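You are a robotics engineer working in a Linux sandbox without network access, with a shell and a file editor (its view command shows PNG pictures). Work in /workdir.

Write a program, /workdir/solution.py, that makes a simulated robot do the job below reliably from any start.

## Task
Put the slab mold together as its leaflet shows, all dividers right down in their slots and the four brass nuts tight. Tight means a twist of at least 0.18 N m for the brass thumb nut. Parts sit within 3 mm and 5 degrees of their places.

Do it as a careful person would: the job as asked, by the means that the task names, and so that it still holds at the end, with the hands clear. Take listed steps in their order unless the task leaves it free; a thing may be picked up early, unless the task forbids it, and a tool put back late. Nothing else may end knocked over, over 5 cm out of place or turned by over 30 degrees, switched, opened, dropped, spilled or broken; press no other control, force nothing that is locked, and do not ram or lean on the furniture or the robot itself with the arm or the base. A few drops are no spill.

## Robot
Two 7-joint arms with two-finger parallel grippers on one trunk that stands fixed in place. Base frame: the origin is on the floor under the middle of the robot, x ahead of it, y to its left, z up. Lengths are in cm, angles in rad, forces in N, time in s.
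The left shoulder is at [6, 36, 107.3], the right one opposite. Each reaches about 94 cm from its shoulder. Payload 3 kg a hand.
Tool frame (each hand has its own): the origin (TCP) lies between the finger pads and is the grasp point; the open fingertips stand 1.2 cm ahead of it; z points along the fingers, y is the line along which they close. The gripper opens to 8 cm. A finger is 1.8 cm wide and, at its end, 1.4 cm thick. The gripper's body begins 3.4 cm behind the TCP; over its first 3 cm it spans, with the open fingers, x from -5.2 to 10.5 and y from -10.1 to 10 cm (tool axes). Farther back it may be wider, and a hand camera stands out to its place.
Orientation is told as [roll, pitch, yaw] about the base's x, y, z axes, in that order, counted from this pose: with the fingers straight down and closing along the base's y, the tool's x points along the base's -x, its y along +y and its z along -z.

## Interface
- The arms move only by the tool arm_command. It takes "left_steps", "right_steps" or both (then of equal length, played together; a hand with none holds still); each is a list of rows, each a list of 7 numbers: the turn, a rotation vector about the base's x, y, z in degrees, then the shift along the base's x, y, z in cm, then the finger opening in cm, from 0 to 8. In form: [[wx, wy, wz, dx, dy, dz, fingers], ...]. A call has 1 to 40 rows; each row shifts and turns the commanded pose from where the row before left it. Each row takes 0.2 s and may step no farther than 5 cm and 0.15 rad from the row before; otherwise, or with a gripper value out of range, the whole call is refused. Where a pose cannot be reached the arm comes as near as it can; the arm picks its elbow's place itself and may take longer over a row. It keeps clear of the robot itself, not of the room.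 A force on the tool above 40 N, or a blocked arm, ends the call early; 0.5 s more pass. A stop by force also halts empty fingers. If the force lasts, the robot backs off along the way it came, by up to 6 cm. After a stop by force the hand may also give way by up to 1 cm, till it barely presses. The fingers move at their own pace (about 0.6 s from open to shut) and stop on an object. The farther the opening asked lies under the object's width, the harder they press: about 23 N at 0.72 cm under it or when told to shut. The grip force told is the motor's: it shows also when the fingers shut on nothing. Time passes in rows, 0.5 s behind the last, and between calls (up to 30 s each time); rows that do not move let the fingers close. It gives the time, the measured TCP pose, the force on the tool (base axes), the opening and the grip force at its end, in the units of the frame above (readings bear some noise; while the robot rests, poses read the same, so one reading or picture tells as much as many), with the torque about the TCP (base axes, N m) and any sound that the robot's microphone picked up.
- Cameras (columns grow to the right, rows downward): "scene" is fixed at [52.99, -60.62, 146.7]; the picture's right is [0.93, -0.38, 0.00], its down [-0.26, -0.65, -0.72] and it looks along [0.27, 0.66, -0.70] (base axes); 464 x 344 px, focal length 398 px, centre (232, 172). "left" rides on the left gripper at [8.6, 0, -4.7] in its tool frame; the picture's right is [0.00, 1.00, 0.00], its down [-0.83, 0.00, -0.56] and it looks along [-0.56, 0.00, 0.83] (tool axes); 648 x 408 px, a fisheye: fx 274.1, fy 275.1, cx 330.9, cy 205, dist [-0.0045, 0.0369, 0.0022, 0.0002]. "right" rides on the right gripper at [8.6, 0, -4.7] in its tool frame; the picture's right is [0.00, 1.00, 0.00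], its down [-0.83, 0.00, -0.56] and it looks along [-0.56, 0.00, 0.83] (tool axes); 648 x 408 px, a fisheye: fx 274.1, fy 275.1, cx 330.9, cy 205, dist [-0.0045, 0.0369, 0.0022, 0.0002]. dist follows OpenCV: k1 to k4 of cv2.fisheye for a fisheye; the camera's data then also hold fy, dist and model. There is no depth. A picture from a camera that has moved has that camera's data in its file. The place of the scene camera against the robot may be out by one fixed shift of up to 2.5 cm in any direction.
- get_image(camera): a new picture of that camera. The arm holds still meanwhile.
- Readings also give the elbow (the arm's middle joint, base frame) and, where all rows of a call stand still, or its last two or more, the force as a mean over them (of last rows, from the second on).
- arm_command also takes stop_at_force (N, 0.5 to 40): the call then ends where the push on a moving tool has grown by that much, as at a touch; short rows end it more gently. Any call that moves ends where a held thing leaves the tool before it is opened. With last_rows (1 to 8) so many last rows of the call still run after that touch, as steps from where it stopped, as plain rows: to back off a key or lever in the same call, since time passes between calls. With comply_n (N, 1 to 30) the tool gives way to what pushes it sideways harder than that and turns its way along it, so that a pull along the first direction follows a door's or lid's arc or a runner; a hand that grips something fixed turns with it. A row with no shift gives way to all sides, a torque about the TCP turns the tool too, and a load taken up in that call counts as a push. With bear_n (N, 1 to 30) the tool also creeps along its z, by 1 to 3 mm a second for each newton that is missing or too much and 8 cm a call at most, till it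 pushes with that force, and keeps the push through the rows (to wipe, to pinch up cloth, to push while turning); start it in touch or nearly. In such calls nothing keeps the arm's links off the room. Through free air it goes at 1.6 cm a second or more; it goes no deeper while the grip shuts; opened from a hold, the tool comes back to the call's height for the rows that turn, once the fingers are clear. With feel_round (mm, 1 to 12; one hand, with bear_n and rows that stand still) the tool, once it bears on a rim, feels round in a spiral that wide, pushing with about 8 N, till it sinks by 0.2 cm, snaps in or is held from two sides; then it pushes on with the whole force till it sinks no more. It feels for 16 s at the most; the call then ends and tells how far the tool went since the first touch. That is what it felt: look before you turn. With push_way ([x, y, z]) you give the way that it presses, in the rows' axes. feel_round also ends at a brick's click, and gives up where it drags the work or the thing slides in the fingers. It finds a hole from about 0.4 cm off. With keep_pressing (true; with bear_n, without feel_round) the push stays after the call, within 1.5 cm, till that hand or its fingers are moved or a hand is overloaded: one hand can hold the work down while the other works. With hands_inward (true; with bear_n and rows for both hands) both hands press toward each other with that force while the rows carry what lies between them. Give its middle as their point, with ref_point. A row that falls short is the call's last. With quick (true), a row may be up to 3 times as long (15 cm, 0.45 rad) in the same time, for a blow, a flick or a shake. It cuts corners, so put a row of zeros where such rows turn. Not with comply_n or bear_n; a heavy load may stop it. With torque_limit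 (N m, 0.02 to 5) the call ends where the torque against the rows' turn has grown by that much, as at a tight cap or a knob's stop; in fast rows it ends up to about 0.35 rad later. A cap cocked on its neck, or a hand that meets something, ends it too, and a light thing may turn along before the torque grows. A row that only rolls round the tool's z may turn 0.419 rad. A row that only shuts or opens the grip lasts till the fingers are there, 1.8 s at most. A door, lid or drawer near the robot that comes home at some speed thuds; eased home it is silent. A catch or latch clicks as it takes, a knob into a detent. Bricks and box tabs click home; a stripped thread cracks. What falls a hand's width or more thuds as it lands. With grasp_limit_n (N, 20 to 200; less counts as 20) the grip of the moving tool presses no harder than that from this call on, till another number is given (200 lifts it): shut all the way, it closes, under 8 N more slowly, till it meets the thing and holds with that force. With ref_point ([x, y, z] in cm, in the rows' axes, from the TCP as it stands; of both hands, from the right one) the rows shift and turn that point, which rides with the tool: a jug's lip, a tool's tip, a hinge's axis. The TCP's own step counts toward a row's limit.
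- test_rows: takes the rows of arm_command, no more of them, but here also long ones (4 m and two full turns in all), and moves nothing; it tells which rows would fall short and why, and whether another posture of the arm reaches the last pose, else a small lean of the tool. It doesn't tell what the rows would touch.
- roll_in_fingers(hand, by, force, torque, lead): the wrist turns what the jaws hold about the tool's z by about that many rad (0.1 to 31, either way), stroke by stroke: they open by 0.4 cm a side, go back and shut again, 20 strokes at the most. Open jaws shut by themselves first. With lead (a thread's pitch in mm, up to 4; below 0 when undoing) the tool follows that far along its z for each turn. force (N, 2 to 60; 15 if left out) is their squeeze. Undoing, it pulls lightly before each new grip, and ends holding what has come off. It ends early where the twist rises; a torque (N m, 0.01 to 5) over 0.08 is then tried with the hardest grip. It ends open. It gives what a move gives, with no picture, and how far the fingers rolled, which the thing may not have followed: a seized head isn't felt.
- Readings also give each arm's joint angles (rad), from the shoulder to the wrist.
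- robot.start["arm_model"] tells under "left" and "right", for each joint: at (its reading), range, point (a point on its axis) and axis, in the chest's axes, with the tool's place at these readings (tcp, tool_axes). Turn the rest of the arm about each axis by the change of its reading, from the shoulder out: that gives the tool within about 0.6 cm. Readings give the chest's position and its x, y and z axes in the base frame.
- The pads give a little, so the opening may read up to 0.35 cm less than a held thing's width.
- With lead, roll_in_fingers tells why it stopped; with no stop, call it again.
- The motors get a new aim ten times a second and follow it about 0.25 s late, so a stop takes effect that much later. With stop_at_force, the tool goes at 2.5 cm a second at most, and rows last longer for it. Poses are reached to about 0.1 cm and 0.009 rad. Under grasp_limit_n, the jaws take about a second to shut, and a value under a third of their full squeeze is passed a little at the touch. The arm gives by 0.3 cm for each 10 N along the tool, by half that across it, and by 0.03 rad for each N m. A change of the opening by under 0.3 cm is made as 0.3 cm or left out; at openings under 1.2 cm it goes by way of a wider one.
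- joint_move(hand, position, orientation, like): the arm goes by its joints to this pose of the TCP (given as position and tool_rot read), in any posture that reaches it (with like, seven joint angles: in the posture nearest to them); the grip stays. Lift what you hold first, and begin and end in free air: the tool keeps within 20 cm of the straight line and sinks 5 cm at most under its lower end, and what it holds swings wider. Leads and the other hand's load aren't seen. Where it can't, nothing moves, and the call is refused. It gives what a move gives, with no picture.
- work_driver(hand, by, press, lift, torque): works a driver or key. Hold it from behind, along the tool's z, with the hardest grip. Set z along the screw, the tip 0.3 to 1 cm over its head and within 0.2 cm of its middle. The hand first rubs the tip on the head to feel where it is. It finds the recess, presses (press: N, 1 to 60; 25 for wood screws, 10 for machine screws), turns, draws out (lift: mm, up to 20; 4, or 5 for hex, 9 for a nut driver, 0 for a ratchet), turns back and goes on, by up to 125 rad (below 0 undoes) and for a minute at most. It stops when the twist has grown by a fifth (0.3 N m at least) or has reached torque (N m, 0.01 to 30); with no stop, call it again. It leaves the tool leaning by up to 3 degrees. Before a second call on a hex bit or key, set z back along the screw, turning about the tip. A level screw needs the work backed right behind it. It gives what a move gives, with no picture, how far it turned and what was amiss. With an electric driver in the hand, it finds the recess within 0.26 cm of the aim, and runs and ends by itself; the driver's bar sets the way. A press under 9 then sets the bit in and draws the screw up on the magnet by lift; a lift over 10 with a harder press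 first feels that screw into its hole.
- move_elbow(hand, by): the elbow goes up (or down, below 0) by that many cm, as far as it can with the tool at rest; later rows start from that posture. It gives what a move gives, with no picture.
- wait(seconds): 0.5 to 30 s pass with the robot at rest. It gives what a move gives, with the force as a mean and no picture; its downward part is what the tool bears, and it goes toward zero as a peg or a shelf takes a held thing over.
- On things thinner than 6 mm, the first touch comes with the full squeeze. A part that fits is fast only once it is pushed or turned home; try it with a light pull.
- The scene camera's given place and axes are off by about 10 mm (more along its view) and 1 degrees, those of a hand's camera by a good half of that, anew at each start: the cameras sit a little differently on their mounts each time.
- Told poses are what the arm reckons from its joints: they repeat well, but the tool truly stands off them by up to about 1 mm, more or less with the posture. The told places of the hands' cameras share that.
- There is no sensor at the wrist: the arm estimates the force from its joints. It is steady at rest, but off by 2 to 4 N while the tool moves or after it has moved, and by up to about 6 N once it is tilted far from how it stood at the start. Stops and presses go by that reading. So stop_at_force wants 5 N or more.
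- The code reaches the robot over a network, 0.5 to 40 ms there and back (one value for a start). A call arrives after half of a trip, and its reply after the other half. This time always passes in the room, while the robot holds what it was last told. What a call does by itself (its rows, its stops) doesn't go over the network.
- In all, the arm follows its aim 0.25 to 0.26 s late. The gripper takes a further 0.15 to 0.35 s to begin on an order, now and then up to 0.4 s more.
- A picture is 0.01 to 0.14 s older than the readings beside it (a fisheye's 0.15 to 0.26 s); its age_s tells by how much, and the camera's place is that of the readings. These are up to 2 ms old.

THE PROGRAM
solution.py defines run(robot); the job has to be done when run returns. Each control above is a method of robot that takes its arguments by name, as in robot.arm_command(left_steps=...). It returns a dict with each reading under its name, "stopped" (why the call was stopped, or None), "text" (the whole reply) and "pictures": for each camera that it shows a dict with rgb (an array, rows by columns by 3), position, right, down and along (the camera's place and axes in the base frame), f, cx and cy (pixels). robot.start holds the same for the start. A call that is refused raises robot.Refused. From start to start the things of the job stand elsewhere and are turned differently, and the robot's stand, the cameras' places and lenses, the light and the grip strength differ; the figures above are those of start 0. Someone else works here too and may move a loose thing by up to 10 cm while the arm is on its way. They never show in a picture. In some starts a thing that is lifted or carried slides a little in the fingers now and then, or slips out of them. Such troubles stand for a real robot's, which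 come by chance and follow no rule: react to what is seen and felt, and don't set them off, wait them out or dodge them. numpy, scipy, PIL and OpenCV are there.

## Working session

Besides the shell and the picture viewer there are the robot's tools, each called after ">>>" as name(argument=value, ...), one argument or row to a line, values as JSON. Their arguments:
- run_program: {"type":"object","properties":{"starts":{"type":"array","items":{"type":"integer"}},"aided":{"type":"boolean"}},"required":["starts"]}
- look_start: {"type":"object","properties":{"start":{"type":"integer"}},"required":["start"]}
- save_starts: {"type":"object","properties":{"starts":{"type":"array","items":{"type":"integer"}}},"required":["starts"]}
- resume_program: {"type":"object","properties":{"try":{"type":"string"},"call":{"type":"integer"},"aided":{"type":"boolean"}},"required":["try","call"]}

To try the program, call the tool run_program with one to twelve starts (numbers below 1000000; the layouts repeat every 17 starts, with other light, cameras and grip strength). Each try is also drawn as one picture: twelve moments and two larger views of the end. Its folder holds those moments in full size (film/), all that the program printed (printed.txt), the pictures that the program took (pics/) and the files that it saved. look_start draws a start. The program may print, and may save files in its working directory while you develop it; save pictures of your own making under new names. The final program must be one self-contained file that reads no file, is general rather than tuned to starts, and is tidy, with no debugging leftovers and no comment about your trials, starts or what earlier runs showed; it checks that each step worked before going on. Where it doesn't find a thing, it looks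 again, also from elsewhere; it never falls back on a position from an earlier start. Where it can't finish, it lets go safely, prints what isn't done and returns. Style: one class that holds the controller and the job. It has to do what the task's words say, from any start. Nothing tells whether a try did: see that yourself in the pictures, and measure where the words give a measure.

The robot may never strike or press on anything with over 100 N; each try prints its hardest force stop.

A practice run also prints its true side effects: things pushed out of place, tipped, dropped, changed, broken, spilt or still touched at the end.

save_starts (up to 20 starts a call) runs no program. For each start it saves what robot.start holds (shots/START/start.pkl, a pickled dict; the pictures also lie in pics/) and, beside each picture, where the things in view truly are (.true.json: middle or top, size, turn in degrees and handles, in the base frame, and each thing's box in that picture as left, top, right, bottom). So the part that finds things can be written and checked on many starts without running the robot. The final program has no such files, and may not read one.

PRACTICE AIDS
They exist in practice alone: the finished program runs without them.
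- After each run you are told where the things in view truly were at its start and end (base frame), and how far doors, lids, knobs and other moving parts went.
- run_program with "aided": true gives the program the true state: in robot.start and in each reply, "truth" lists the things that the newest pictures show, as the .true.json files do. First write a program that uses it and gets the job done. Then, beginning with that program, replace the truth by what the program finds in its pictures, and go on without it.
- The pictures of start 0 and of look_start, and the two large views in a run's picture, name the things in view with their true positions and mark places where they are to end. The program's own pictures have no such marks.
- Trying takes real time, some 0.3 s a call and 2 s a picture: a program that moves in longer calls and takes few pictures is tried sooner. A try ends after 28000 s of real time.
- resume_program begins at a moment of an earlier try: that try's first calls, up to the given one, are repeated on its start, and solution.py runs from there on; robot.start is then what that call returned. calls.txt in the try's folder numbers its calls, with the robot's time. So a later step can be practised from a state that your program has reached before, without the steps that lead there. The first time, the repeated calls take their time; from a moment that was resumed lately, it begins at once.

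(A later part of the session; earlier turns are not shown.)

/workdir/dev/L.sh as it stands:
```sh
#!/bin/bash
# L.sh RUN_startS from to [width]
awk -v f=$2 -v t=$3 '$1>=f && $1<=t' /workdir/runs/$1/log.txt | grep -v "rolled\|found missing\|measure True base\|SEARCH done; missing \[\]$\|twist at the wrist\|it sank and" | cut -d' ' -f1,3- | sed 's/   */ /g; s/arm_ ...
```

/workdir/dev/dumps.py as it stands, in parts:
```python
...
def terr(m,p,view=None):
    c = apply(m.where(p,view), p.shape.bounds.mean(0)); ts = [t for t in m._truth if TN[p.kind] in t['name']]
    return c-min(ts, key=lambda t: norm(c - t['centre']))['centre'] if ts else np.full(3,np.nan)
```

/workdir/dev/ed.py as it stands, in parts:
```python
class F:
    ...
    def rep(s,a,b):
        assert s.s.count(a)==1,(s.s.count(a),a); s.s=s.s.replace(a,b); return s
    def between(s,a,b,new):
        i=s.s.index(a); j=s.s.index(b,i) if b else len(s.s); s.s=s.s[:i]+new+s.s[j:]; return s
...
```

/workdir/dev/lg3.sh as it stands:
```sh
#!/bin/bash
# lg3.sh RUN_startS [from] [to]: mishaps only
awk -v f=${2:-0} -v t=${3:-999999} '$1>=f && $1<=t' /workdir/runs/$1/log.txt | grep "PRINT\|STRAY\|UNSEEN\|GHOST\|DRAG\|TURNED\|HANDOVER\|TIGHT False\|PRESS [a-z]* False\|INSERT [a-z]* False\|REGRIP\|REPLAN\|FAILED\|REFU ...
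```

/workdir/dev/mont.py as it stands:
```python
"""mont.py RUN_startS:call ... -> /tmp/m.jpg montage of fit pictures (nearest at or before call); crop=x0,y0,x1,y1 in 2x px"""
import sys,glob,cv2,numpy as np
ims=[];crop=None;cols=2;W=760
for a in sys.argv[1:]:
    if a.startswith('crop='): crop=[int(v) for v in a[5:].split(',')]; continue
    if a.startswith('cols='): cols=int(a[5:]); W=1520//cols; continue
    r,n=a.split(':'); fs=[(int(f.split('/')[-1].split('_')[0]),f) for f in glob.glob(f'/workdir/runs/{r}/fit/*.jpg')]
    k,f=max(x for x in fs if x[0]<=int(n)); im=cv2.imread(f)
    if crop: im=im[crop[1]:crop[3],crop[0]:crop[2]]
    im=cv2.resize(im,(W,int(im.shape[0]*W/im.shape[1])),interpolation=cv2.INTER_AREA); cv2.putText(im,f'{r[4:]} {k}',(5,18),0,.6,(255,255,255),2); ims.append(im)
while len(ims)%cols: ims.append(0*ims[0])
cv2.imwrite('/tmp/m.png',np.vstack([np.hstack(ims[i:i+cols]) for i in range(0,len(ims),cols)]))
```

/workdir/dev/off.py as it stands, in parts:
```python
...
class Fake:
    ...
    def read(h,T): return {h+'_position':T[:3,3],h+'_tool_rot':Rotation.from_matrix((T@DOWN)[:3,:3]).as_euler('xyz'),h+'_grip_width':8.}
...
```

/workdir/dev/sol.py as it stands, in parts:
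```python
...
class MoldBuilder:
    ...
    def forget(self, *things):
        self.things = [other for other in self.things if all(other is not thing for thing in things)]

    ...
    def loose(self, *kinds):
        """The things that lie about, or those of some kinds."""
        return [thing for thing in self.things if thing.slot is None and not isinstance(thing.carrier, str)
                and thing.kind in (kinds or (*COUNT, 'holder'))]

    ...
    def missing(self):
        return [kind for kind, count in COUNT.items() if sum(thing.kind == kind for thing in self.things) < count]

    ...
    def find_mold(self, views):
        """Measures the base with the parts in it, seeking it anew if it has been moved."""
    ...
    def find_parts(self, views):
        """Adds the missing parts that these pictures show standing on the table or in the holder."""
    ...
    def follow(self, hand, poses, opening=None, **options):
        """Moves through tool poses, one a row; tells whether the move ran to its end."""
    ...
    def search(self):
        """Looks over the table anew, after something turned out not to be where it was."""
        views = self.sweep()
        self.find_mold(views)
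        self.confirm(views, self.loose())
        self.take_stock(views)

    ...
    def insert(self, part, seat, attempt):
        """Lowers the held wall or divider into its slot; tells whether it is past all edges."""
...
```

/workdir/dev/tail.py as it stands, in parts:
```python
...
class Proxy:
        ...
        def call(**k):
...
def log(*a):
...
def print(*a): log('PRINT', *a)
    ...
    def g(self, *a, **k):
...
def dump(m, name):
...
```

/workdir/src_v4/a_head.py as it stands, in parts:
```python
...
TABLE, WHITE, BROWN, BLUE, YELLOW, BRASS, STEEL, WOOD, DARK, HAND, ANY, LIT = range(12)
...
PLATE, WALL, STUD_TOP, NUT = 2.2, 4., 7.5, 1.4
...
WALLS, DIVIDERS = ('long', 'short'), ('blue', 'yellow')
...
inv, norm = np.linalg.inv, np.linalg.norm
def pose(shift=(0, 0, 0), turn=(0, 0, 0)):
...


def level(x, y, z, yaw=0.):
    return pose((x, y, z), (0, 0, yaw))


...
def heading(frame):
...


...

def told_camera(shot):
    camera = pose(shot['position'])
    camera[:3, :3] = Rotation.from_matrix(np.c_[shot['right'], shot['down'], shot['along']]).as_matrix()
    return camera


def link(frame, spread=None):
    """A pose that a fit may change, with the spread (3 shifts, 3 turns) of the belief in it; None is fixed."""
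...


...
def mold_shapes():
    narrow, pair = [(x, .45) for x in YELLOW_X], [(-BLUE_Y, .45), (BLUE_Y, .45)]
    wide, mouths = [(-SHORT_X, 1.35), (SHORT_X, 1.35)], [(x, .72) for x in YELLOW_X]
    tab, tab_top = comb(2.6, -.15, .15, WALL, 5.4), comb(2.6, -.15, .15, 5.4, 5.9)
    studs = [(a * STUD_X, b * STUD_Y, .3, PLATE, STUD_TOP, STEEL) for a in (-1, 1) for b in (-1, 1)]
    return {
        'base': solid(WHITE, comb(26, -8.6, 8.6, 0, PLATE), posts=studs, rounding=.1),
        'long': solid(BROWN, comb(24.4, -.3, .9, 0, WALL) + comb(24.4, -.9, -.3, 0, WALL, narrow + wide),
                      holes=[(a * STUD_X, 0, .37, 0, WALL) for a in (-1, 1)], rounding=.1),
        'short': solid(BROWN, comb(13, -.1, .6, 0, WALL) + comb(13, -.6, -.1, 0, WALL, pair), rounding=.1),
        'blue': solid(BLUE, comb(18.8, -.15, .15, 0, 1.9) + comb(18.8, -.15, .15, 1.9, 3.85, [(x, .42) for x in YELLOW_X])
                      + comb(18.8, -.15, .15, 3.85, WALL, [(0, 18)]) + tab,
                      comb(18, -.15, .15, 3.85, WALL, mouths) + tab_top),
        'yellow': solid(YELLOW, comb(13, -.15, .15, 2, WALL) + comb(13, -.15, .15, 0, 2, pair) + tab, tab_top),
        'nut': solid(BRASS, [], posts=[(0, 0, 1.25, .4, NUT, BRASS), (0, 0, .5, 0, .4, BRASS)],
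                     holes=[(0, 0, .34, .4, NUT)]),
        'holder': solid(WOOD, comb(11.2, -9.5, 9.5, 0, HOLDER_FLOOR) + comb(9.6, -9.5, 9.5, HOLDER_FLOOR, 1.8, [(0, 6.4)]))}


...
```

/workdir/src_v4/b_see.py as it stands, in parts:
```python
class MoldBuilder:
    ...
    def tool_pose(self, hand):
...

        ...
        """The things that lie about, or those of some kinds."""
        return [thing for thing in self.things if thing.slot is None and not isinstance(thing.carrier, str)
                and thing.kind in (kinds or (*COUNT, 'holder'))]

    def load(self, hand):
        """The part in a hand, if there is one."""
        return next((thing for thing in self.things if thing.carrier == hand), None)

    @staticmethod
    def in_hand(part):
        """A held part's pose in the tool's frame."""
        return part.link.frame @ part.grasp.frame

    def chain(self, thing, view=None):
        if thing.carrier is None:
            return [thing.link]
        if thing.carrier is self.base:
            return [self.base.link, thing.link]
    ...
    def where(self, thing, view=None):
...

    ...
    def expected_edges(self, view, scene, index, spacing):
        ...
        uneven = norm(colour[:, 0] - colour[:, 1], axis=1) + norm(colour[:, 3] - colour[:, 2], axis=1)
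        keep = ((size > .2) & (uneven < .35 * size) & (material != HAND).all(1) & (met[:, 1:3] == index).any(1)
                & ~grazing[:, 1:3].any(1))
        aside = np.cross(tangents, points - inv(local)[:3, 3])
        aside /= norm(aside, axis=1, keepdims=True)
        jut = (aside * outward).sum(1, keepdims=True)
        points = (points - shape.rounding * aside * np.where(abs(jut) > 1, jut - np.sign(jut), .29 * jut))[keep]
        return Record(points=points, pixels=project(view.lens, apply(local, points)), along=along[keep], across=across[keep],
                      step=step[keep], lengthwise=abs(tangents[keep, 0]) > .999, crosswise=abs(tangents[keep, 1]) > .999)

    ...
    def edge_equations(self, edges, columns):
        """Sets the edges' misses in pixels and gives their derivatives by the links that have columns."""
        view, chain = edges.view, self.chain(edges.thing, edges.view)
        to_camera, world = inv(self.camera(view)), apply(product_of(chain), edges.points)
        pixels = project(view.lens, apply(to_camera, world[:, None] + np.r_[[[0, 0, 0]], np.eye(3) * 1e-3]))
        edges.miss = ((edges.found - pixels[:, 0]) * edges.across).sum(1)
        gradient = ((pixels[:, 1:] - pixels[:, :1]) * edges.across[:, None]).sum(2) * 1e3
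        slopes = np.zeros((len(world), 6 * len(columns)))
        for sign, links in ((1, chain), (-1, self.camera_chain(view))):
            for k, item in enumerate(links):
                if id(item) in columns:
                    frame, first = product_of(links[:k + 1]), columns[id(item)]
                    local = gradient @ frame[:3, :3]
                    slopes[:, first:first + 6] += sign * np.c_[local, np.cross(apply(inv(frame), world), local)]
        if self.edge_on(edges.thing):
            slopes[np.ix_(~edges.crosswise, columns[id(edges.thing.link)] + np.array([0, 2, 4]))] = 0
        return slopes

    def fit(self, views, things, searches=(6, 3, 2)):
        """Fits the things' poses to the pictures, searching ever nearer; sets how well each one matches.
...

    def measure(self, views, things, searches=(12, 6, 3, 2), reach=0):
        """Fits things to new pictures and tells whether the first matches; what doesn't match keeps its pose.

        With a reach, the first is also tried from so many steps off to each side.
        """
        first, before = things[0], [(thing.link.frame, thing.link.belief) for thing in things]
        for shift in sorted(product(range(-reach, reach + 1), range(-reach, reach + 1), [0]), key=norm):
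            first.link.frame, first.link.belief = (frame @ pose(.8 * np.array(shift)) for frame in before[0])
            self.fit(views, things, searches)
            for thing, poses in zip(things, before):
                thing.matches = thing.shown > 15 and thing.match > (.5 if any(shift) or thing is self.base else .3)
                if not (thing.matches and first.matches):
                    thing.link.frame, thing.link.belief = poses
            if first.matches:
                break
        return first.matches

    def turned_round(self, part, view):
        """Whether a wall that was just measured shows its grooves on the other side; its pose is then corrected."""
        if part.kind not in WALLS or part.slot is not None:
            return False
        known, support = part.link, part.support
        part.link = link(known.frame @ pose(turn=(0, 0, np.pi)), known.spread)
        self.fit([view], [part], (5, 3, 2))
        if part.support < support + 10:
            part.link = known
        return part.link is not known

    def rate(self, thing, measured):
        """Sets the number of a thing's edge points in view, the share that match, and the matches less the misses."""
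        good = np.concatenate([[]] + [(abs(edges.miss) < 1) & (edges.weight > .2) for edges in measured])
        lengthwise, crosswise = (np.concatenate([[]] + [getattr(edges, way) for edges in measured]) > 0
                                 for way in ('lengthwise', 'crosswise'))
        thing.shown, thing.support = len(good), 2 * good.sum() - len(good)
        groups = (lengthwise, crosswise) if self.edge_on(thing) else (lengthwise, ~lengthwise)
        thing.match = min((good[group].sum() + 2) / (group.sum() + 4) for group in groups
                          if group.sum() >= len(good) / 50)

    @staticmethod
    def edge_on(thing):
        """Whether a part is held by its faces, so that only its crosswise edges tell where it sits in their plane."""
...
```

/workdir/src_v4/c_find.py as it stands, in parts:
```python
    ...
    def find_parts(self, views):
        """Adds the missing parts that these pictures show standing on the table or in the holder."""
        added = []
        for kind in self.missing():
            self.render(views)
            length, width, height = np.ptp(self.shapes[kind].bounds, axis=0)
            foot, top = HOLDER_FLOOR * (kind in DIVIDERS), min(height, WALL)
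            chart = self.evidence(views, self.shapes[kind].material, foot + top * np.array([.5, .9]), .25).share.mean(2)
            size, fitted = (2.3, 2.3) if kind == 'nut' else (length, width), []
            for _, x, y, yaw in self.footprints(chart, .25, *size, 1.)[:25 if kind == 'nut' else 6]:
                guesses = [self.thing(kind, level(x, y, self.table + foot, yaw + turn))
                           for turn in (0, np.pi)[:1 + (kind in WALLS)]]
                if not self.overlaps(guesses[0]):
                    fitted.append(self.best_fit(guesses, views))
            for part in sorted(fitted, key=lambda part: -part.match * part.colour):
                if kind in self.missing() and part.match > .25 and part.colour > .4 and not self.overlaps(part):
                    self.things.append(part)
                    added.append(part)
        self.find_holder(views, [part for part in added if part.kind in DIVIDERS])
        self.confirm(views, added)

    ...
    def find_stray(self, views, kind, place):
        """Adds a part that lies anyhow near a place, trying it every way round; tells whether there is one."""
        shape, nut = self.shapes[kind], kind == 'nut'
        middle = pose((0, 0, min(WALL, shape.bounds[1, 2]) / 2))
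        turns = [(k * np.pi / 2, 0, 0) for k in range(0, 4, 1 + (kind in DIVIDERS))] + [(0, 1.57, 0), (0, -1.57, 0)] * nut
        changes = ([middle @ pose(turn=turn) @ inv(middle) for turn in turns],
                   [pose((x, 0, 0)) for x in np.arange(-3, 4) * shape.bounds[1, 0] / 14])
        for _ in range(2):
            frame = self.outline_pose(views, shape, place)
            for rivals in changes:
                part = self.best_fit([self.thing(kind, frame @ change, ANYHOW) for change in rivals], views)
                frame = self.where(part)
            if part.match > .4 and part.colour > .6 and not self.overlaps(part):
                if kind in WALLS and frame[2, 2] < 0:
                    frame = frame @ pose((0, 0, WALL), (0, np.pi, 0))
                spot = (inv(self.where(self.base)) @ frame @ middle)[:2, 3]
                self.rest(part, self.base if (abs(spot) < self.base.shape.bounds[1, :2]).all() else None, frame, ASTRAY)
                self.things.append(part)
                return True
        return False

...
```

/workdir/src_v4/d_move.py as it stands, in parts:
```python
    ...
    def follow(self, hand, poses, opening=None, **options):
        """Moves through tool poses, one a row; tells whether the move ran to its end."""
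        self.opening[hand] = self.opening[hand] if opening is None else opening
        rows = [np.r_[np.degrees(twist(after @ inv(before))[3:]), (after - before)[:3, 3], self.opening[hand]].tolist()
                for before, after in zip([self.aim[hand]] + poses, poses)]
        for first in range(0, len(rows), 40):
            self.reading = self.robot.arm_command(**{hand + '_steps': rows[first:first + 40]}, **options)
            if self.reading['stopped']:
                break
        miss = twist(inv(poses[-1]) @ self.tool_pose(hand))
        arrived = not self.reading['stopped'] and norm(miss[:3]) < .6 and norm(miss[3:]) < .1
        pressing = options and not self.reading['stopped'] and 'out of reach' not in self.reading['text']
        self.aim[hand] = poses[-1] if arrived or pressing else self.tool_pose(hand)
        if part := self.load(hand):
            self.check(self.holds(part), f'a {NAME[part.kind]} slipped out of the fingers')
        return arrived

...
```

```bash
cd /workdir && for s in 51 52 53 54 55 56 57 58 59 60 61 62; do echo -n "$s grip $(grep -m1 'grip left 0.0' runs/021_start$s/log.txt | awk '{print $7}'): "; grep "rolled\|TIGHT" runs/021_start$s/log.txt | sed 's/.*\] \([0-9.]*\) strokes: \([0-9]*\)\( stop\)\?.*/\1\/\2\3/; s/.*TIGHT \(.\).*/\1|/; s/ stop/S/; s/12.566/F/; s/3.142/h/; s/\.[0-9]*//' | tr '\n' ' ' | cut -c1-260; echo; done; sed -n '815,848p' runs/021_start61/calls.txt | grep roll | cut -c1-250 | head -5; dev/L.sh 021_start60 1065 1095; dev/L.sh 021_start52 1390 1406;  dev/L.sh 021_start52 1484 1720 | head -50
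```

```text
51 grip 42.9: h/3 F/6 F/6 9/6S 0/2S T| h/3 F/6 F/6 9/6S 0/2S T| h/3 F/6 F/6 9/6S 1/3S T| h/3 F/6 F/6 11/8 0/2S 1/4S T| 

52 grip 44.1: h/3 F/6 F/6 11/8 0/2S 0/2S T| h/3 F/6 F/6 11/8 11/8 3/4S 0/2S T| h/3 F/6 F/6 11/8 6/9S 1/2S T| h/3 F/6 F/6 9/6S 0/2S T| 

53 grip 38.9: h/3 F/6 F/6 10/8S 3/5S T| h/2 F/5 F/5 9/6S 1/4S T| h/3 F/6 F/6 9/6S 0/2S T| h/3 F/6 F/6 9/6S 3/5S T| 

54 grip 28.2: h/3 F/6 F/6 F/6 5/10 10/10 0/2S 8/7S T| h/3 F/6 F/6 F/7 6/8S 3/4S T| h/3 F/6 F/6 9/6S 7/9S T| h/4 F/6 F/6 F/6 F/6 F/6 F/6 F/6 F/6 F/6 F/6 F/6 F| h/2 F/5 F/5 F/5 F/5 F/5 F/5 F/5 F/5 F/5 F/5 F/5 F| h/3 F/6 F/6 F/6 F/6 F/6 F/6 F/6 F/6 F/6 F/6 F/6 F| h/2 F/5 F/5 F

55 grip 39.6: h/3 F/6 F/6 10/8S 0/2S T| h/3 F/6 F/6 9/6S F/7 7/7S 2/4S T| h/3 F/6 F/6 9/6S h/4S T| h/3 F/6 F/6 9/6S 1/4S T| 

56 grip 31.0: h/3 F/6 F/6 F/6 8/8S F/6 9/7 F/6 5/7S 0/2S T| h/3 F/6 F/6 9/6S F/8 6/6S 3/5S T| h/3 F/6 F/6 F/7 3/4S 6/6S T| 

57 grip 42.1: h/3 F/6 F/6 11/8 0/2S F/7 0/2S 2/6S T| h/3 F/6 F/6 11/8 F/7 0/2S F/5 5/8 0/2S 0/2S T| h/3 F/6 F/6 9/6S 3/4S T| h/3 F/6 F/6 9/6S 10/6S T| 

58 grip 33.5: h/3 F/6 F/6 12/9S 0/2S T| h/3 F/6 F/6 9/6S 10/6S T| h/3 F/6 F/6 9/6S F/7 3/4S 8/9S T| h/3 F/6 F/6 10/6S 3/6S T| 

59 grip 31.2: h/3 F/6 F/6 F/7 0/2S 6/5S T| h/3 F/6 F/6 10/8S 0/2S T| h/3 F/6 F/6 10/8S 11/8 0/2S F/6 0/2S 6/5S T| h/3 F/6 F/6 9/6S 4/4S T| 

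60 grip 20.2: h/3 F/6 F/6 10/8S 1/4S T| h/3 F/6 F/6 11/8 F/8 4/4S 9/9 0/2S 1/3S T| h/3 F/6 F/6 11/8 0/2S 5/8S T| h/3 F/6 F/6 9/6S F/5 0/2S F/7 0/2S 3/4S T| 

61 grip 30.5: h/3 F/6 F/6 11/8 3/7S 7/8 0/2S 6/7S T| h/3 F/6 F/6 11/8 F/6 0/2S F/8 8/7 h/4S 10/8 12/7 0/2S F| 0/2S 1/4S 5/5S T| h/3 F/6 F/6 10/8S F/8 0/2S 12/8S T| h/3 F/6 F/6 9/6S 6/6S T| 

62 grip 37.6: h/3 F/6 F/6 12/7S 9/8 1/4S 8/7 5/9S 1/4S T| h/3 F/6 F/6 11/8 0/2S 7/9 0/2S F/8 7/5S 3/4S T| h/3 F/6 F/6 9/6S 3/4S T| h/3 F/6 F/6 11/8 0/2S F/7 F/7 9/8 1/4S 11/8 0/2S 1/4S T| 

815 1741.5 s roll_in_fingers
819 1756.1 s roll_in_fingers
823 1821.4 s roll_in_fingers
827 1892.1 s roll_in_fingers
831 1921.2 s roll_in_fingers
1065 measure True nut[left] m0.53 n77 [0.32 0.07 0.09 0.00 0.22 0.00] E[-0.24 0.09 0.24] y74.0 t2/0
1065 set down nut [80.00 34.00 74.00]
1069 grip left 3.5 3.55 0.1 z 2.24
1079 approach nut left cost 2.2 open 3.4 at [80.00 34.00 75.62]
1085 measure True nut[T] m0.67 n94 [80.49 33.96 73.93 0.12 0.04 -1.00] E[0.19 -0.04 -0.07] y75.0 t0/0
1090 measure True nut[T] m0.71 n118 [80.62 33.95 73.98 0.17 0.03 -2.60] E[0.32 -0.06 -0.02] y75.0 t0/0
1092 grip left 0.0 2.5 19.8 z 1.50
1093 STOP  in row 4 (left hand): the force on the tool passed its limit at 40 N (the readings are from after the stop)
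1093 NOT ARRIVED left [80.62 33.94 77.10] [0.01 -0.11 0.41 -0.11 0.00 -0.28] [-0.016, 1.033, 0.063, 1.255, -0.073, 0.853, -0.
1094 grip left 3.4 3.39 0.0 z 2.73
1094 PRINT Trying again: a nut did not come along
1390 === STEP 14 nut 4
1390 approach nut left cost 4.3 open 3.4 lean-25 at [87.98 50.78 75.84]
1396 measure True nut[T] m0.92 n107 [88.26 50.75 73.85 -0.06 0.06 -0.29] E[0.27 0.05 -0.15] y25.0 t0/0
1401 measure False nut[T] m0.21 n103 [88.26 50.75 73.85 -0.06 0.06 -0.29] E[0.27 0.05 -0.15] y25.0 t0/0
1403 grip left 0.0 2.49 44.2 z 1.76
1404 STOP  in row 4 (left hand): the held thing left the tool
1404 PRINT Trying again: a nut slipped out of the fingers
1405 grip left 3.4 3.4 0.0 z 3.29
1484 measure True nut[left] m0.71 n60 [0.05 0.04 -0.01 0.01 -0.01 -0.00] E[0.03 -0.09 -0.06] y8.0 t0/0
1484 set down nut [80.00 48.00 73.96]
1488 grip left 3.5 3.54 0.1 z 1.87
1498 approach nut left cost 2.9 open 3.4 at [80.00 48.00 75.58]
1504 measure True nut[T] m0.57 n97 [79.93 48.00 73.95 0.06 -0.01 -4.76] E[-0.07 -0.10 -0.05] y15.0 t0/0
1504 REPLAN
1514 approach nut left cost 3.2 open 3.4 at [79.93 48.00 75.57]
1520 measure True nut[T] m0.63 n100 [79.93 48.19 73.95 0.11 0.00 1.92] E[-0.07 0.09 -0.05] y15.0 t0/0
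1525 measure True nut[T] m0.71 n113 [79.89 48.28 73.95 -0.66 -0.06 2.02] E[-0.11 0.19 -0.05] y15.0 t0/1
1527 grip left 0.0 2.5 44.4 z 1.76
1531 measure True nut[left] m0.71 n77 [0.08 0.04 0.06 0.02 0.24 -0.01] E[-0.09 0.12 0.04] y15.0 t0/0
1536 measure True nut[left] m0.57 n77 [0.09 0.06 0.08 -0.01 0.08 0.00] E[0.06 -0.08 0.02] y-168.0 t0/0
1540 lined up True [0.02 -0.02 0.08 0.02 -0.03 0.07]
1541 lowered True [0.01 0.02 0.06 0.01 0.01 0.05] h 5.27 F [1.6, -0.7, 0.6]
1542 TEXT the left tool went since the first touch: [-0.3, 0.5, -0.03]
1542 INSERT nut False 0 [0.28 -0.43 0.64]
1542 REGRIP
1542 set down nut [76.00 36.00 73.96]
1548 grip left 3.5 3.5 0.1 z 1.71
1551 measure True nut[T] m0.57 n112 [75.91 35.99 73.94 -0.01 -0.03 177.19] E[0.11 -0.21 -0.06] y-168.0 t0/0
1553 grip left 0.0 2.5 44.2 z 1.57
1557 measure True nut[left] m0.50 n61 [-0.06 0.03 -0.08 -0.01 -0.07 0.01] E[0.15 -0.20 -0.00] y-168.0 t0/0
1566 measure True nut[left] m0.57 n76 [-0.04 0.06 -0.09 -0.01 -0.07 0.01] E[0.06 -0.14 0.06] y-169.0 t0/0
1578 lined up True [-0.01 0.02 -0.05 -0.01 0.02 -0.05]
1579 lowered True [-0.02 0.03 0.05 -0.02 0.03 0.05] h 5.29 F [0.8, 0.6, 0.7]
1580 TEXT the left tool went since the first touch: [-0.93, -0.32, -0.04]
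1580 INSERT nut False 1 [0.88 0.42 0.62]
1580 REGRIP
1580 set down nut [80.00 36.00 73.96]
1581 NOT ARRIVED left [76.91 6.17 83.80] [0.56 0.17 0.51 0.29 0.17 -0.11] [0.309, 1.004, 0.129, 1.133, -0.126, 1.012, -0.871]
1583 grip left 3.5 3.55 0.0 z 8.33
1583 PRINT Trying again: the way to a free place is blocked
1670 STRAY False nut [96.00 65.60]
1695 STRAY True nut [77.10 6.80] m0.75 c0.96 B [76.80 6.72 81.45] E[0.00 0.02 -0.05] y-179.0 t0/1
1695 approach nut left cost 1.8 open 3.4 at [76.81 6.74 82.37]
1701 measure True nut[B] m0.71 n104 [-11.36 -6.94 6.66 0.54 -0.02 -163.37] E[0.14 -0.16 -0.15] y-179.0 t0/0
1706 measure True nut[B] m0.74 n106 [-11.26 -6.85 6.85 -1.92 3.48 -162.20] E[0.07 -0.03 0.04] y-179.0 t0/3
```

```bash
cd /workdir && python dev/mont.py crop=450,300,850,700 cols=4 021_start57:1105 021_start57:1110 021_start57:1116 021_start57:1189 021_start57:1194 021_start57:1200 021_start54:1104 021_start54:1800
```

```text
(no output)
```

View /tmp/m.png

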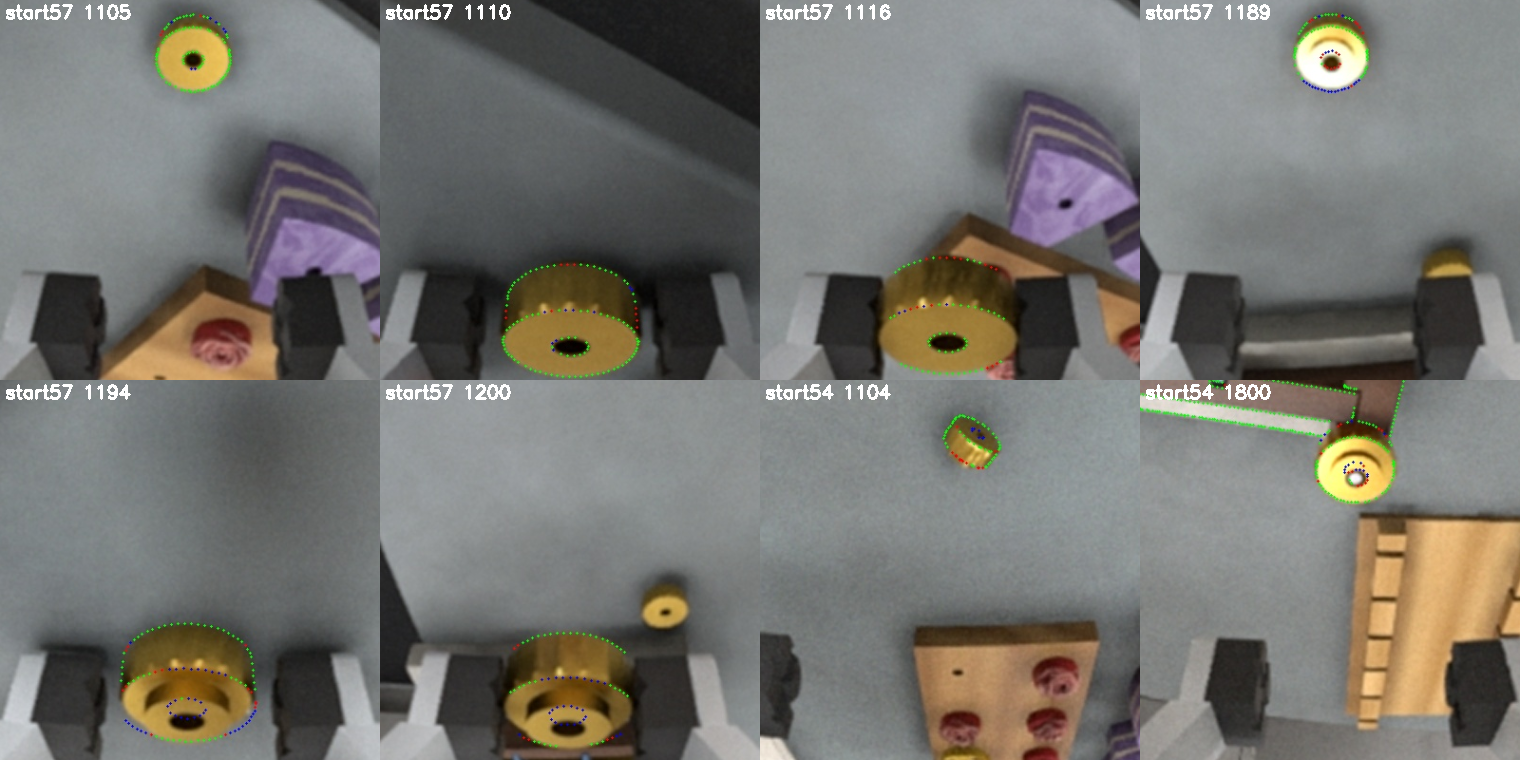

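```bash
cd /workdir
python - <<'E'
import glob,re,json,os
for f in sorted(glob.glob('/workdir/runs/021_*/log.txt')):
    L=open(f).read().split('\n'); g=None; d=os.path.dirname(f)
    for i,l in enumerate(L):
        w=l.split()
        if len(w)>5 and w[2]=='grip' and w[4]=='0.0': g=(int(w[0]),int(w[1][:-1]))
        if 'approach' in l: ap=l[l.find('approach')+9:]
        if 'slipped out' in l and 'PRINT' in l:
            nxt=next((x for x in L[i:] if 'found missing' in x),'')
            row=re.search(r'row (\d+)',L[i-1]+L[i-2]+L[i-3])
            z=next((x.split()[-1] for x in L[i:i+3] if ' grip ' in x),'')
            print(d[-2:],w[0],'calls+%d'%(int(w[0])-g[0]),'t+%d'%(int(w[1][:-1])-g[1]),'row',row and row.group(1),'z',z,ap.split()[0],ap[ap.find(' at '):],'|',re.sub(r'\)\d+',')',nxt[nxt.find('table')+12:])[:90])
E
```

```text
51 615 calls+2 t+3 row 6 z 15.51 yellow  at [71.01 -24.20 79.55] | b(66,7) y(71,-18) n(86,34) n(77,36) n(72,40) n(66,29) h(71,-20) y(71,-25)
52 1404 calls+1 t+1 row 4 z 3.29 nut  at [87.98 50.78 75.84] | b(71,17) h(73,-9) n(88,51)
54 366 calls+2 t+3 row 6 z 15.53 blue  at [80.63 -14.50 79.65] | b(67,7) b(80,-11) y(81,-18) y(82,-21) y(82,-24) y(83,-28) n(59,34) n(92,26) n(73,39) n(84,
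54 1016 calls+2 t+2 row 4 z 7.77 nut  at [80.00 32.00 75.54] | b(66,7) h(81,-20) n(80,31)
57 1117 calls+5 t+6 row 4 z 15.42 nut  at [61.32 38.03 75.61] | b(66,7) n(73,24) h(73,-19) n(69,36)
57 1464 calls+2 t+3 row 7 z 11.85 nut  at [79.97 23.67 75.52] | b(66,7) n(73,24) h(73,-19) n(80,24)
57 2009 calls+28 t+36 row 7 z 5.21 nut  at [80.38 23.91 75.50] | b(66,7) n(73,24) h(73,-19) n(80,24)
57 2177 calls+28 t+41 row 3 z 15.50 nut  at [79.90 23.91 75.52] | b(66,7) n(73,24) h(73,-19) n(78,23)
57 2306 calls+2 t+2 row 6 z 10.20 nut  at [72.68 23.60 75.73] | b(65,7) h(73,-19) n(73,24)
58 619 calls+2 t+3 row 4 z 12.17 yellow  at [83.35 -24.55 79.69] | b(66,7) y(83,-22) y(83,-18) n(86,33) n(86,40) n(76,38) n(62,35) h(83,-20) y(83,-25)
60 921 calls+5 t+6 row 3 z 15.39 nut  at [81.51 33.71 75.66] | b(66,7) n(87,40) h(76,-20) n(75,27)
61 1027 calls+2 t+3 row 6 z 11.19 nut  at [72.13 35.82 75.58] | b(66,7) h(75,-22) n(64,35)
```

```bash
cd /workdir && cat dev/dumps.py dev/off.py | cut -c1-200; for r in 016 017 018 019 020 021; do echo -n "$r: "; ls runs/${r}_*/dump/*[0-9].pkl 2>/dev/null | wc -l; done; ls runs/021_start52/pics | tail -4; ls runs/021_start52/pics | wc -l; df -h /workdir | tail -1
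```

```text
import sys; sys.path.insert(0,'/workdir/dev')
from off import *
SH=mold_shapes()
class Un(pickle.Unpickler):
    def persistent_load(s,k): return SH[k]
def load(path,classes=False):
    d,vs,things,searches=Un(open(path,'rb')).load()
    m=MoldBuilder.__new__(MoldBuilder); m.__dict__.update(d); m.shapes=SH
    for v in vs:
        v.image=cv2.imdecode(v.image,1)*v._bal
        if classes: v.classes=colour_classes(v.image)
    return m,vs,things,searches
TN = {'long': 'long mold', 'short': 'short mold', 'blue': 'long div', 'yellow': 'cross div', 'nut': 'nut', 'base': 'mold base', 'holder': 'holder'}
def terr(m,p,view=None):
    c = apply(m.where(p,view), p.shape.bounds.mean(0)); ts = [t for t in m._truth if TN[p.kind] in t['name']]
    return c-min(ts, key=lambda t: norm(c - t['centre']))['centre'] if ts else np.full(3,np.nan)
"""offline helpers: load the solution's class and feed it recorded views"""
import sys,glob,pickle,time,json
import numpy as np, cv2
sys.path.insert(0,'/workdir/dev')
np.set_printoptions(precision=2,suppress=True,linewidth=160)
src=''.join(open(f).read() for f in sorted(glob.glob('/workdir/src/[a-y]_*.py')))
if open('/workdir/dev/sol.py').read()!=src:
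    import os; open('/tmp/sol%d'%os.getpid(),'w').write(src); os.system('cp /tmp/sol%d /workdir/dev/.s%d; mv /workdir/dev/.s%d /workdir/dev/sol.py'%((os.getpid(),)*3))
from sol import *
import sol
from lay import layout
class Fake:
    def __init__(s,start): s.start=pickle.load(open(f'/workdir/shots/{start}/start.pkl','rb'))
    def wait(s,seconds): return s.d['read']
    def get_image(s,camera): return {'pictures':{camera:s.d['pic']}}
def survey(start):
    r=Fake(start); m=MoldBuilder(r); V=[]
    for d in pickle.load(open(f'/workdir/runs/007_start{start}/D.pkl','rb')): r.d=d; V.append(m.look(d['hand'],ARM_SPREAD))
    return m,V
def draw(view,measured,sc=2):
    im=cv2.resize(np.uint8(view.image.clip(0,255)),None,fx=sc,fy=sc,interpolation=cv2.INTER_CUBIC)
    for e in measured:
        if e.view is view:
            for u,r,w in zip(e.found-e.across*e.miss[:,None],e.miss,e.weight):
                x,y=np.int32((u+.5)*sc)
                if 0<=x<im.shape[1] and 0<=y<im.shape[0]: im[y,x]=(0,0,255) if w<.2 else (0,255,0) if abs(r)<1 else (255,0,0)
    return im
def save(im,name='a'): cv2.imwrite(f'/workdir/v/{name}.png',im[:,:,::-1] if im.ndim==3 else im)
STARTS=[0,1,3,4,6,8,9,10,12,13,14,16]
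def shot_of(f):
    d=json.load(open(f)); d={k:np.array(v) if isinstance(v,list) else v for k,v in d.items()}
    d['rgb']=cv2.imread(f[:-5]+'.png')[:,:,::-1].copy(); return d
def replay(run,count):
    """survey views of a run, from its pictures"""
    r=Fake(0); st=r.start
    mount={h:inv(pose(st[h+'_position'],Rotation.from_euler('xyz',st[h+'_tool_rot']).as_rotvec())@DOWN)@told_camera(st['pictures'][h]) for h in SIDE}
    def read(h,T): return {h+'_position':T[:3,3],h+'_tool_rot':Rotation.from_matrix((T@DOWN)[:3,:3]).as_euler('xyz'),h+'_grip_width':8.}
    for h in SIDE:
        st['pictures'][h]=shot_of(f'/workdir/runs/{run}/pics/000_{h}.json'); st.update(read(h,told_camera(st['pictures'][h])@inv(mount[h])))
    m=MoldBuilder(r); V=[]
    for f in sorted(glob.glob(f'/workdir/runs/{run}/pics/*.json'),key=lambda f:int(f.split('/')[-1].split('_')[0]))[3:3+count]:
        h=f[:-5].split('_')[-1]; o='left' if h=='right' else 'right'; s=shot_of(f)
        r.d={'pic':s,'read':{**read(h,told_camera(s)@inv(mount[h])),**read(o,tool((62,46*SIDE[o],98),0))}}
        V.append(m.look(h,ARM_SPREAD))
    return m,V
016: 566
017: 0
018: 0
019: 0
020: 0
021: 0
992_left.json
992_left.png
997_left.json
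997_left.png
714
/dev/vda        252G   11G   71G  14% /
```

```bash
cd /workdir && cat dev/ed.py && cat > /tmp/e1.py <<'E'
import sys; sys.path.insert(0,'/workdir/dev')
from ed import F
with F('src/a_head.py') as f:
    f.rep("(0, 0, .5, 0, .4, BRASS)],\n                     holes=[(0, 0, .34, .4, NUT)])", "(0, 0, .75, 0, .4, BRASS)],\n                     holes=[(0, 0, .34, 0, NUT)])")
with F('src/b_see.py') as f:
    f.rep("step=step[keep], lengthwise=abs(tangents[keep, 0]) > .999, crosswise=abs(tangents[keep, 1]) > .999)",
          "step=step[keep], crosswise=abs(tangents[keep, 1]) > .999)")
    f.rep("        slopes = np.zeros((len(world), 6 * len(columns)))\n",
          "        edges.normals = gradient / norm(gradient, axis=1, keepdims=True)\n        slopes = np.zeros((len(world), 6 * len(columns)))\n")
    f.between("    def measure(self, views", "    @staticmethod\n    def edge_on", '''    def measure(self, views, things, searches=(12, 6, 3, 2), reach=0):
        """Fits things to new pictures and tells whether the first matches; what doesn't match keeps its pose.

        With a reach, a first thing that doesn't match well is also tried from so many steps off to each side.
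        """
        first, before = things[0], [(thing.link.frame, thing.link.belief) for thing in things]

        def trial(shift):
            for thing, poses in zip(things, before):
                thing.link.frame, thing.link.belief = poses
            first.link.frame, first.link.belief = (frame @ pose(.8 * np.array(shift)) for frame in before[0])
            self.fit(views, things, searches)
            return first.match * (first.shown > 15) - .04 * norm(shift)

        shift = 0, 0, 0
        if trial(shift) < .7 and reach:
            trial(shift := max(product(range(-reach, reach + 1), range(-reach, reach + 1), [0]), key=trial))
        for thing, poses in zip(things, before):
            thing.matches = thing.shown > 15 and thing.match > (.5 if any(shift) or thing is self.base else .3)
            if not (thing.matches and first.matches):
                thing.link.frame, thing.link.belief = poses
        return first.matches

    def turned_round(self, part, view):
        """Whether a wall or nut that was just measured fits better the other way round; its pose is then corrected."""
        if part.kind in DIVIDERS or part.slot is not None:
            return False
        known, support = part.link, part.support
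        part.link = link(known.frame @ REVERSAL[part.kind], known.spread)
        self.fit([view], [part], (5, 3, 2))
        if part.support < support + 10:
            part.link = known
        return part.link is not known

    def rate(self, thing, measured):
        """Sets the number of a thing's edge points in view, and the number that match less those that don't.

        Its match is the share that match of those that tell its place lengthwise, or crosswise if that is less.
        """
        good = np.concatenate([[]] + [(abs(edges.miss) < 1) & (edges.weight > .2) for edges in measured])
        normals = np.vstack([np.zeros((0, 3))] + [edges.normals for edges in measured])
        weights = (normals @ level(0, 0, 0, heading(self.where(thing)))[:3, :2]) ** 2
        thing.shown, thing.support = len(good), 2 * good.sum() - len(good)
        thing.match = min((good @ weights + 1) / (weights.sum(0) + 2))

''')
with F('src/a_head.py') as f:
    f.rep("def level(x, y, z, yaw=0.):", '''def level(x, y, z, yaw=0.):''')
    f.rep("def told_camera(shot):", '''def reversal(kind):
    """The change of pose that turns a nut upside down, or a wall's grooves to its other side."""
    return pose((0, 0, NUT), (np.pi, 0, 0)) if kind == 'nut' else pose(turn=(0, 0, np.pi))


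def told_camera(shot):''')
with F('src/b_see.py') as f:
    f.rep("REVERSAL[part.kind]","reversal(part.kind)")
with F('src/c_find.py') as f:
    f.rep('''                guesses = [self.thing(kind, level(x, y, self.table + foot, yaw + turn))
                           for turn in (0, np.pi)[:1 + (kind in WALLS)]]
''','''                frame = level(x, y, self.table + foot, yaw)
                guesses = [self.thing(kind, guess) for guess in (frame, frame @ reversal(kind))[:2 - (kind in DIVIDERS)]]
''')
    f.rep('''                    frame = frame @ pose((0, 0, WALL), (0, np.pi, 0))
''','''                    frame = frame @ pose((0, 0, WALL), (0, np.pi, 0))
                if nut:
                    frame = frame @ pose(turn=(0, 0, np.arctan2(-frame[2, 0], frame[2, 1])))
''')
with F('src/d_move.py') as f:
    f.rep('''        pressing = options and not self.reading['stopped'] and 'out of reach' not in self.reading['text']
        self.aim[hand] = poses[-1] if arrived or pressing else self.tool_pose(hand)
''','''        cut_short = self.reading['stopped'] or ('out of reach' in self.reading['text'] and not arrived)
        self.aim[hand] = self.tool_pose(hand) if cut_short else poses[-1]
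''')
E
python /tmp/e1.py && python - <<'E'
import sys,glob,pickle
sys.path.insert(0,'/workdir/dev')
from dumps import *
fs=sorted(glob.glob('/workdir/runs/016_*/dump/*[0-9].pkl'))
from collections import Counter
c=Counter()
for f in fs[::5]:
    m,vs,things,se=load(f); p=things[0]; c[(p.kind,p.carrier if isinstance(p.carrier,(str,type(None))) else 'B',str(se))]+=1
print(c); print(vars(things[0]).keys(), vars(vs[0]).keys())
E
```

```text
class F:
    def __init__(s,p): s.p='/workdir/'+p; s.s=open(s.p).read()
    def rep(s,a,b):
        assert s.s.count(a)==1,(s.s.count(a),a); s.s=s.s.replace(a,b); return s
    def between(s,a,b,new):
        i=s.s.index(a); j=s.s.index(b,i) if b else len(s.s); s.s=s.s[:i]+new+s.s[j:]; return s
    def __enter__(s): return s
    def __exit__(s,t,*a):
        if t is None: open(s.p,'w').write(s.s)
Counter({('base', None, '(12, 6, 3, 2)'): 36, ('yellow', None, '(5, 2)'): 7, ('short', 'left', '(12, 6, 3, 2)'): 6, ('blue', None, '(5, 2)'): 6, ('long', None, '(12, 6, 3, 2)'): 5, ('short', None, '(12, 6, 3, 2)'): 5, ('long', 'left', '(12, 6, 3, 2)'): 5, ('long', None, '(5, 2)'): 4, ('short', 'B', '(5, 2)'): 4, ('blue', None, '(12, 6, 3, 2)'): 4, ('long', 'left', '(8, 4, 2)'): 4, ('short', None, '(5, 2)'): 4, ('long', 'B', '(5, 2)'): 4, ('nut', 'left', '(12, 6, 3, 2)'): 3, ('yellow', 'right', '(8, 4, 2)'): 3, ('short', 'B', '(12, 6, 3, 2)'): 2, ('blue', 'right', '(8, 4, 2)'): 2, ('blue', 'right', '(12, 6, 3, 2)'): 2, ('yellow', 'right', '(12, 6, 3, 2)'): 1, ('nut', 'left', '(8, 4, 2)'): 1, ('nut', None, '(5, 2)'): 1, ('short', 'left', '(8, 4, 2)'): 1, ('short', 'right', '(8, 4, 2)'): 1, ('short', 'right', '(12, 6, 3, 2)'): 1, ('nut', None, '(12, 6, 3, 2)'): 1, ('long', 'B', '(12, 6, 3, 2)'): 1})
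dict_keys(['kind', 'shape', 'link', 'carrier', 'slot', 'shown', 'support', 'match', 'matches']) dict_keys(['hand', 'lens', 'arms', 'grippers', 'image', 'classes', '_n', '_bal'])
```

```bash
cd /workdir && export OMP_NUM_THREADS=1 && cat > dev/t_meas.py <<'E'
"""t_meas.py RUN [step]: replays first looks at loose parts with perturbed starts"""
import sys; sys.path.insert(0,'/workdir/dev')
from dumps import *
from collections import defaultdict
rng=np.random.default_rng(0); R=defaultdict(list); t0=time.time(); n=0
for f in sorted(glob.glob(f'/workdir/runs/{sys.argv[1]}_*/dump/*[0-9].pkl'))[::int((sys.argv+[1])[2])]:
    m,vs,things,se=load(f); p=things[0]
    if p.carrier is not None or p.kind=='base' or '(5, 2)' in str(se) or any(isinstance(t.carrier,str) for t in m.things): continue
    ok=m.measure(vs,things,reach=1); e0=terr(m,p); m0=p.match; good=p.link.frame
    d=pose((*rng.uniform(-1.3,1.3,2),0)); p.link.frame=p.link.belief=good@d
    ok2=m.measure(vs,things,reach=1); e1=terr(m,p); n+=1
    R[p.kind].append((ok,m0,norm(e0[:2]),ok2,p.match,norm(e1[:2])))
    if not ok or norm(e0[:2])>.45 or (ok2 and norm(e1[:2])>.45): print(f[14:],p.kind,ok,'%.2f'%m0,e0,'| d',d[:2,3],ok2,'%.2f'%p.match,e1)
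for k,v in R.items():
    v=np.array(v,float); print(k,len(v),'ok %.2f'%v[:,0].mean(),'match',np.percentile(v[:,1],[0,25,50,100]),'err',np.nanpercentile(v[:,2],[50,100]),'| ok %.2f'%v[:,3].mean())
print('%.1fs each'%((time.time()-t0)/n))
E
python dev/t_meas.py 016
```

```text
016_start35/dump/0160.pkl short True 0.91 [ 0.19 -0.44 -0.65] | d [-0.63 -0.67] True 0.87 [ 0.19 -0.42 -0.63]
016_start35/dump/0379.pkl blue True 0.80 [ 0.45 -0.21 -0.57] | d [0.81 0.16] True 0.80 [ 0.44 -0.19 -0.54]
long 24 ok 1.00 match [0.8  0.88 0.91 0.96] err [0.08 0.39] | ok 1.00
short 27 ok 1.00 match [0.84 0.9  0.93 0.97] err [0.1  0.48] | ok 1.00
blue 21 ok 1.00 match [0.72 0.8  0.83 0.96] err [0.1 0.5] | ok 0.95
yellow 25 ok 1.00 match [0.59 0.85 0.92 0.94] err [0.09 0.28] | ok 0.92
nut 11 ok 1.00 match [0.76 0.88 0.93 0.96] err [0.08 0.16] | ok 1.00
0.6s each
```

```bash
cd /workdir && export OMP_NUM_THREADS=1 && ls runs/021_start57/dump runs/021_start54/dump | tr '\n' ' ' && cat > dev/t_find.py <<'E'
"""t_find.py dump...a.pkl: repeats a search's finding from scratch"""
import sys; sys.path.insert(0,'/workdir/dev')
from dumps import *
for f in sys.argv[1:]:
    m,vs,_,_=load(f,True); m.forget(*m.loose()); t0=time.time()
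    m.find_mold(vs); m.find_parts(vs); m.find_parts(vs); m._truth=m._seen
    print(f[-26:],'base %.2f'%m.base.match,'missing',m.missing(),' '.join('%s%s m%.2f s%d e%.2f'%(t.kind[0],'!' if m.where(t)[2,2]<0 else '',t.match,t.support,norm(terr(m,t))) for t in m.loose()),'| true tilts',[(t['name'][:5],t['tilt']) for t in m._seen if t['tilt']>20],'%.0fs'%(time.time()-t0),flush=True)
E
python dev/t_find.py runs/021_start57/dump/{0[68],11,13}*a.pkl runs/021_start54/dump/{04,10,11,16}*a.pkl
```

```text
runs/021_start54/dump: 0423a.pkl 1079a.pkl 1104s.pkl 1174a.pkl 1199s.pkl 1224s.pkl 1290a.pkl 1315s.pkl 1385a.pkl 1410s.pkl 1479a.pkl 1504s.pkl 1570a.pkl 1595s.pkl 1664a.pkl 1860a.pkl 1982a.pkl 2106a.pkl 2231a.pkl 2353a.pkl 2478a.pkl 2603a.pkl 2725a.pkl  runs/021_start57/dump: 0688a.pkl 0831a.pkl 0856s.pkl 0881s.pkl 1009a.pkl 1177a.pkl 1385a.pkl 1527a.pkl 1734a.pkl 1932a.pkl 2072a.pkl 2235a.pkl 2369a.pkl 021_start57/dump/0688a.pkl base 0.79 missing [] y m0.88 s929 e0.09 n m0.81 s265 e0.13 n m0.83 s214 e0.12 n m0.84 s286 e0.06 n m0.79 s273 e0.10 h m0.76 s1935 e0.09 | true tilts [] 19s
021_start57/dump/0831a.pkl base 0.77 missing ['nut'] n m0.89 s297 e0.10 n m0.86 s282 e0.12 n m0.82 s255 e0.08 | true tilts [] 20s
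021_start57/dump/1177a.pkl base 0.75 missing [] n! m0.80 s331 enan n m0.83 s276 enan | true tilts [] 11s
021_start57/dump/1385a.pkl base 0.78 missing [] n m0.81 s257 e0.08 n! m0.79 s269 e0.09 | true tilts [('brass', 180)] 11s
021_start54/dump/0423a.pkl base 0.90 missing [] b m0.86 s1432 e0.09 b m0.86 s1517 e0.09 y m0.86 s1030 e0.06 y m0.93 s861 e0.03 y m0.87 s1048 e0.09 y m0.90 s895 e0.06 n m0.81 s271 e0.14 n m0.87 s189 e0.19 n m0.84 s287 e0.15 n m0.82 s277 e0.15 h m0.61 s669 e0.04 | true tilts [] 22s
021_start54/dump/1079a.pkl base 0.76 missing ['nut']  | true tilts [('brass', 90)] 19s
021_start54/dump/1174a.pkl base 0.77 missing ['nut']  | true tilts [('brass', 90)] 22s
021_start54/dump/1664a.pkl base 0.76 missing [] n! m0.83 s298 e0.19 | true tilts [('brass', 180)] 13s
```

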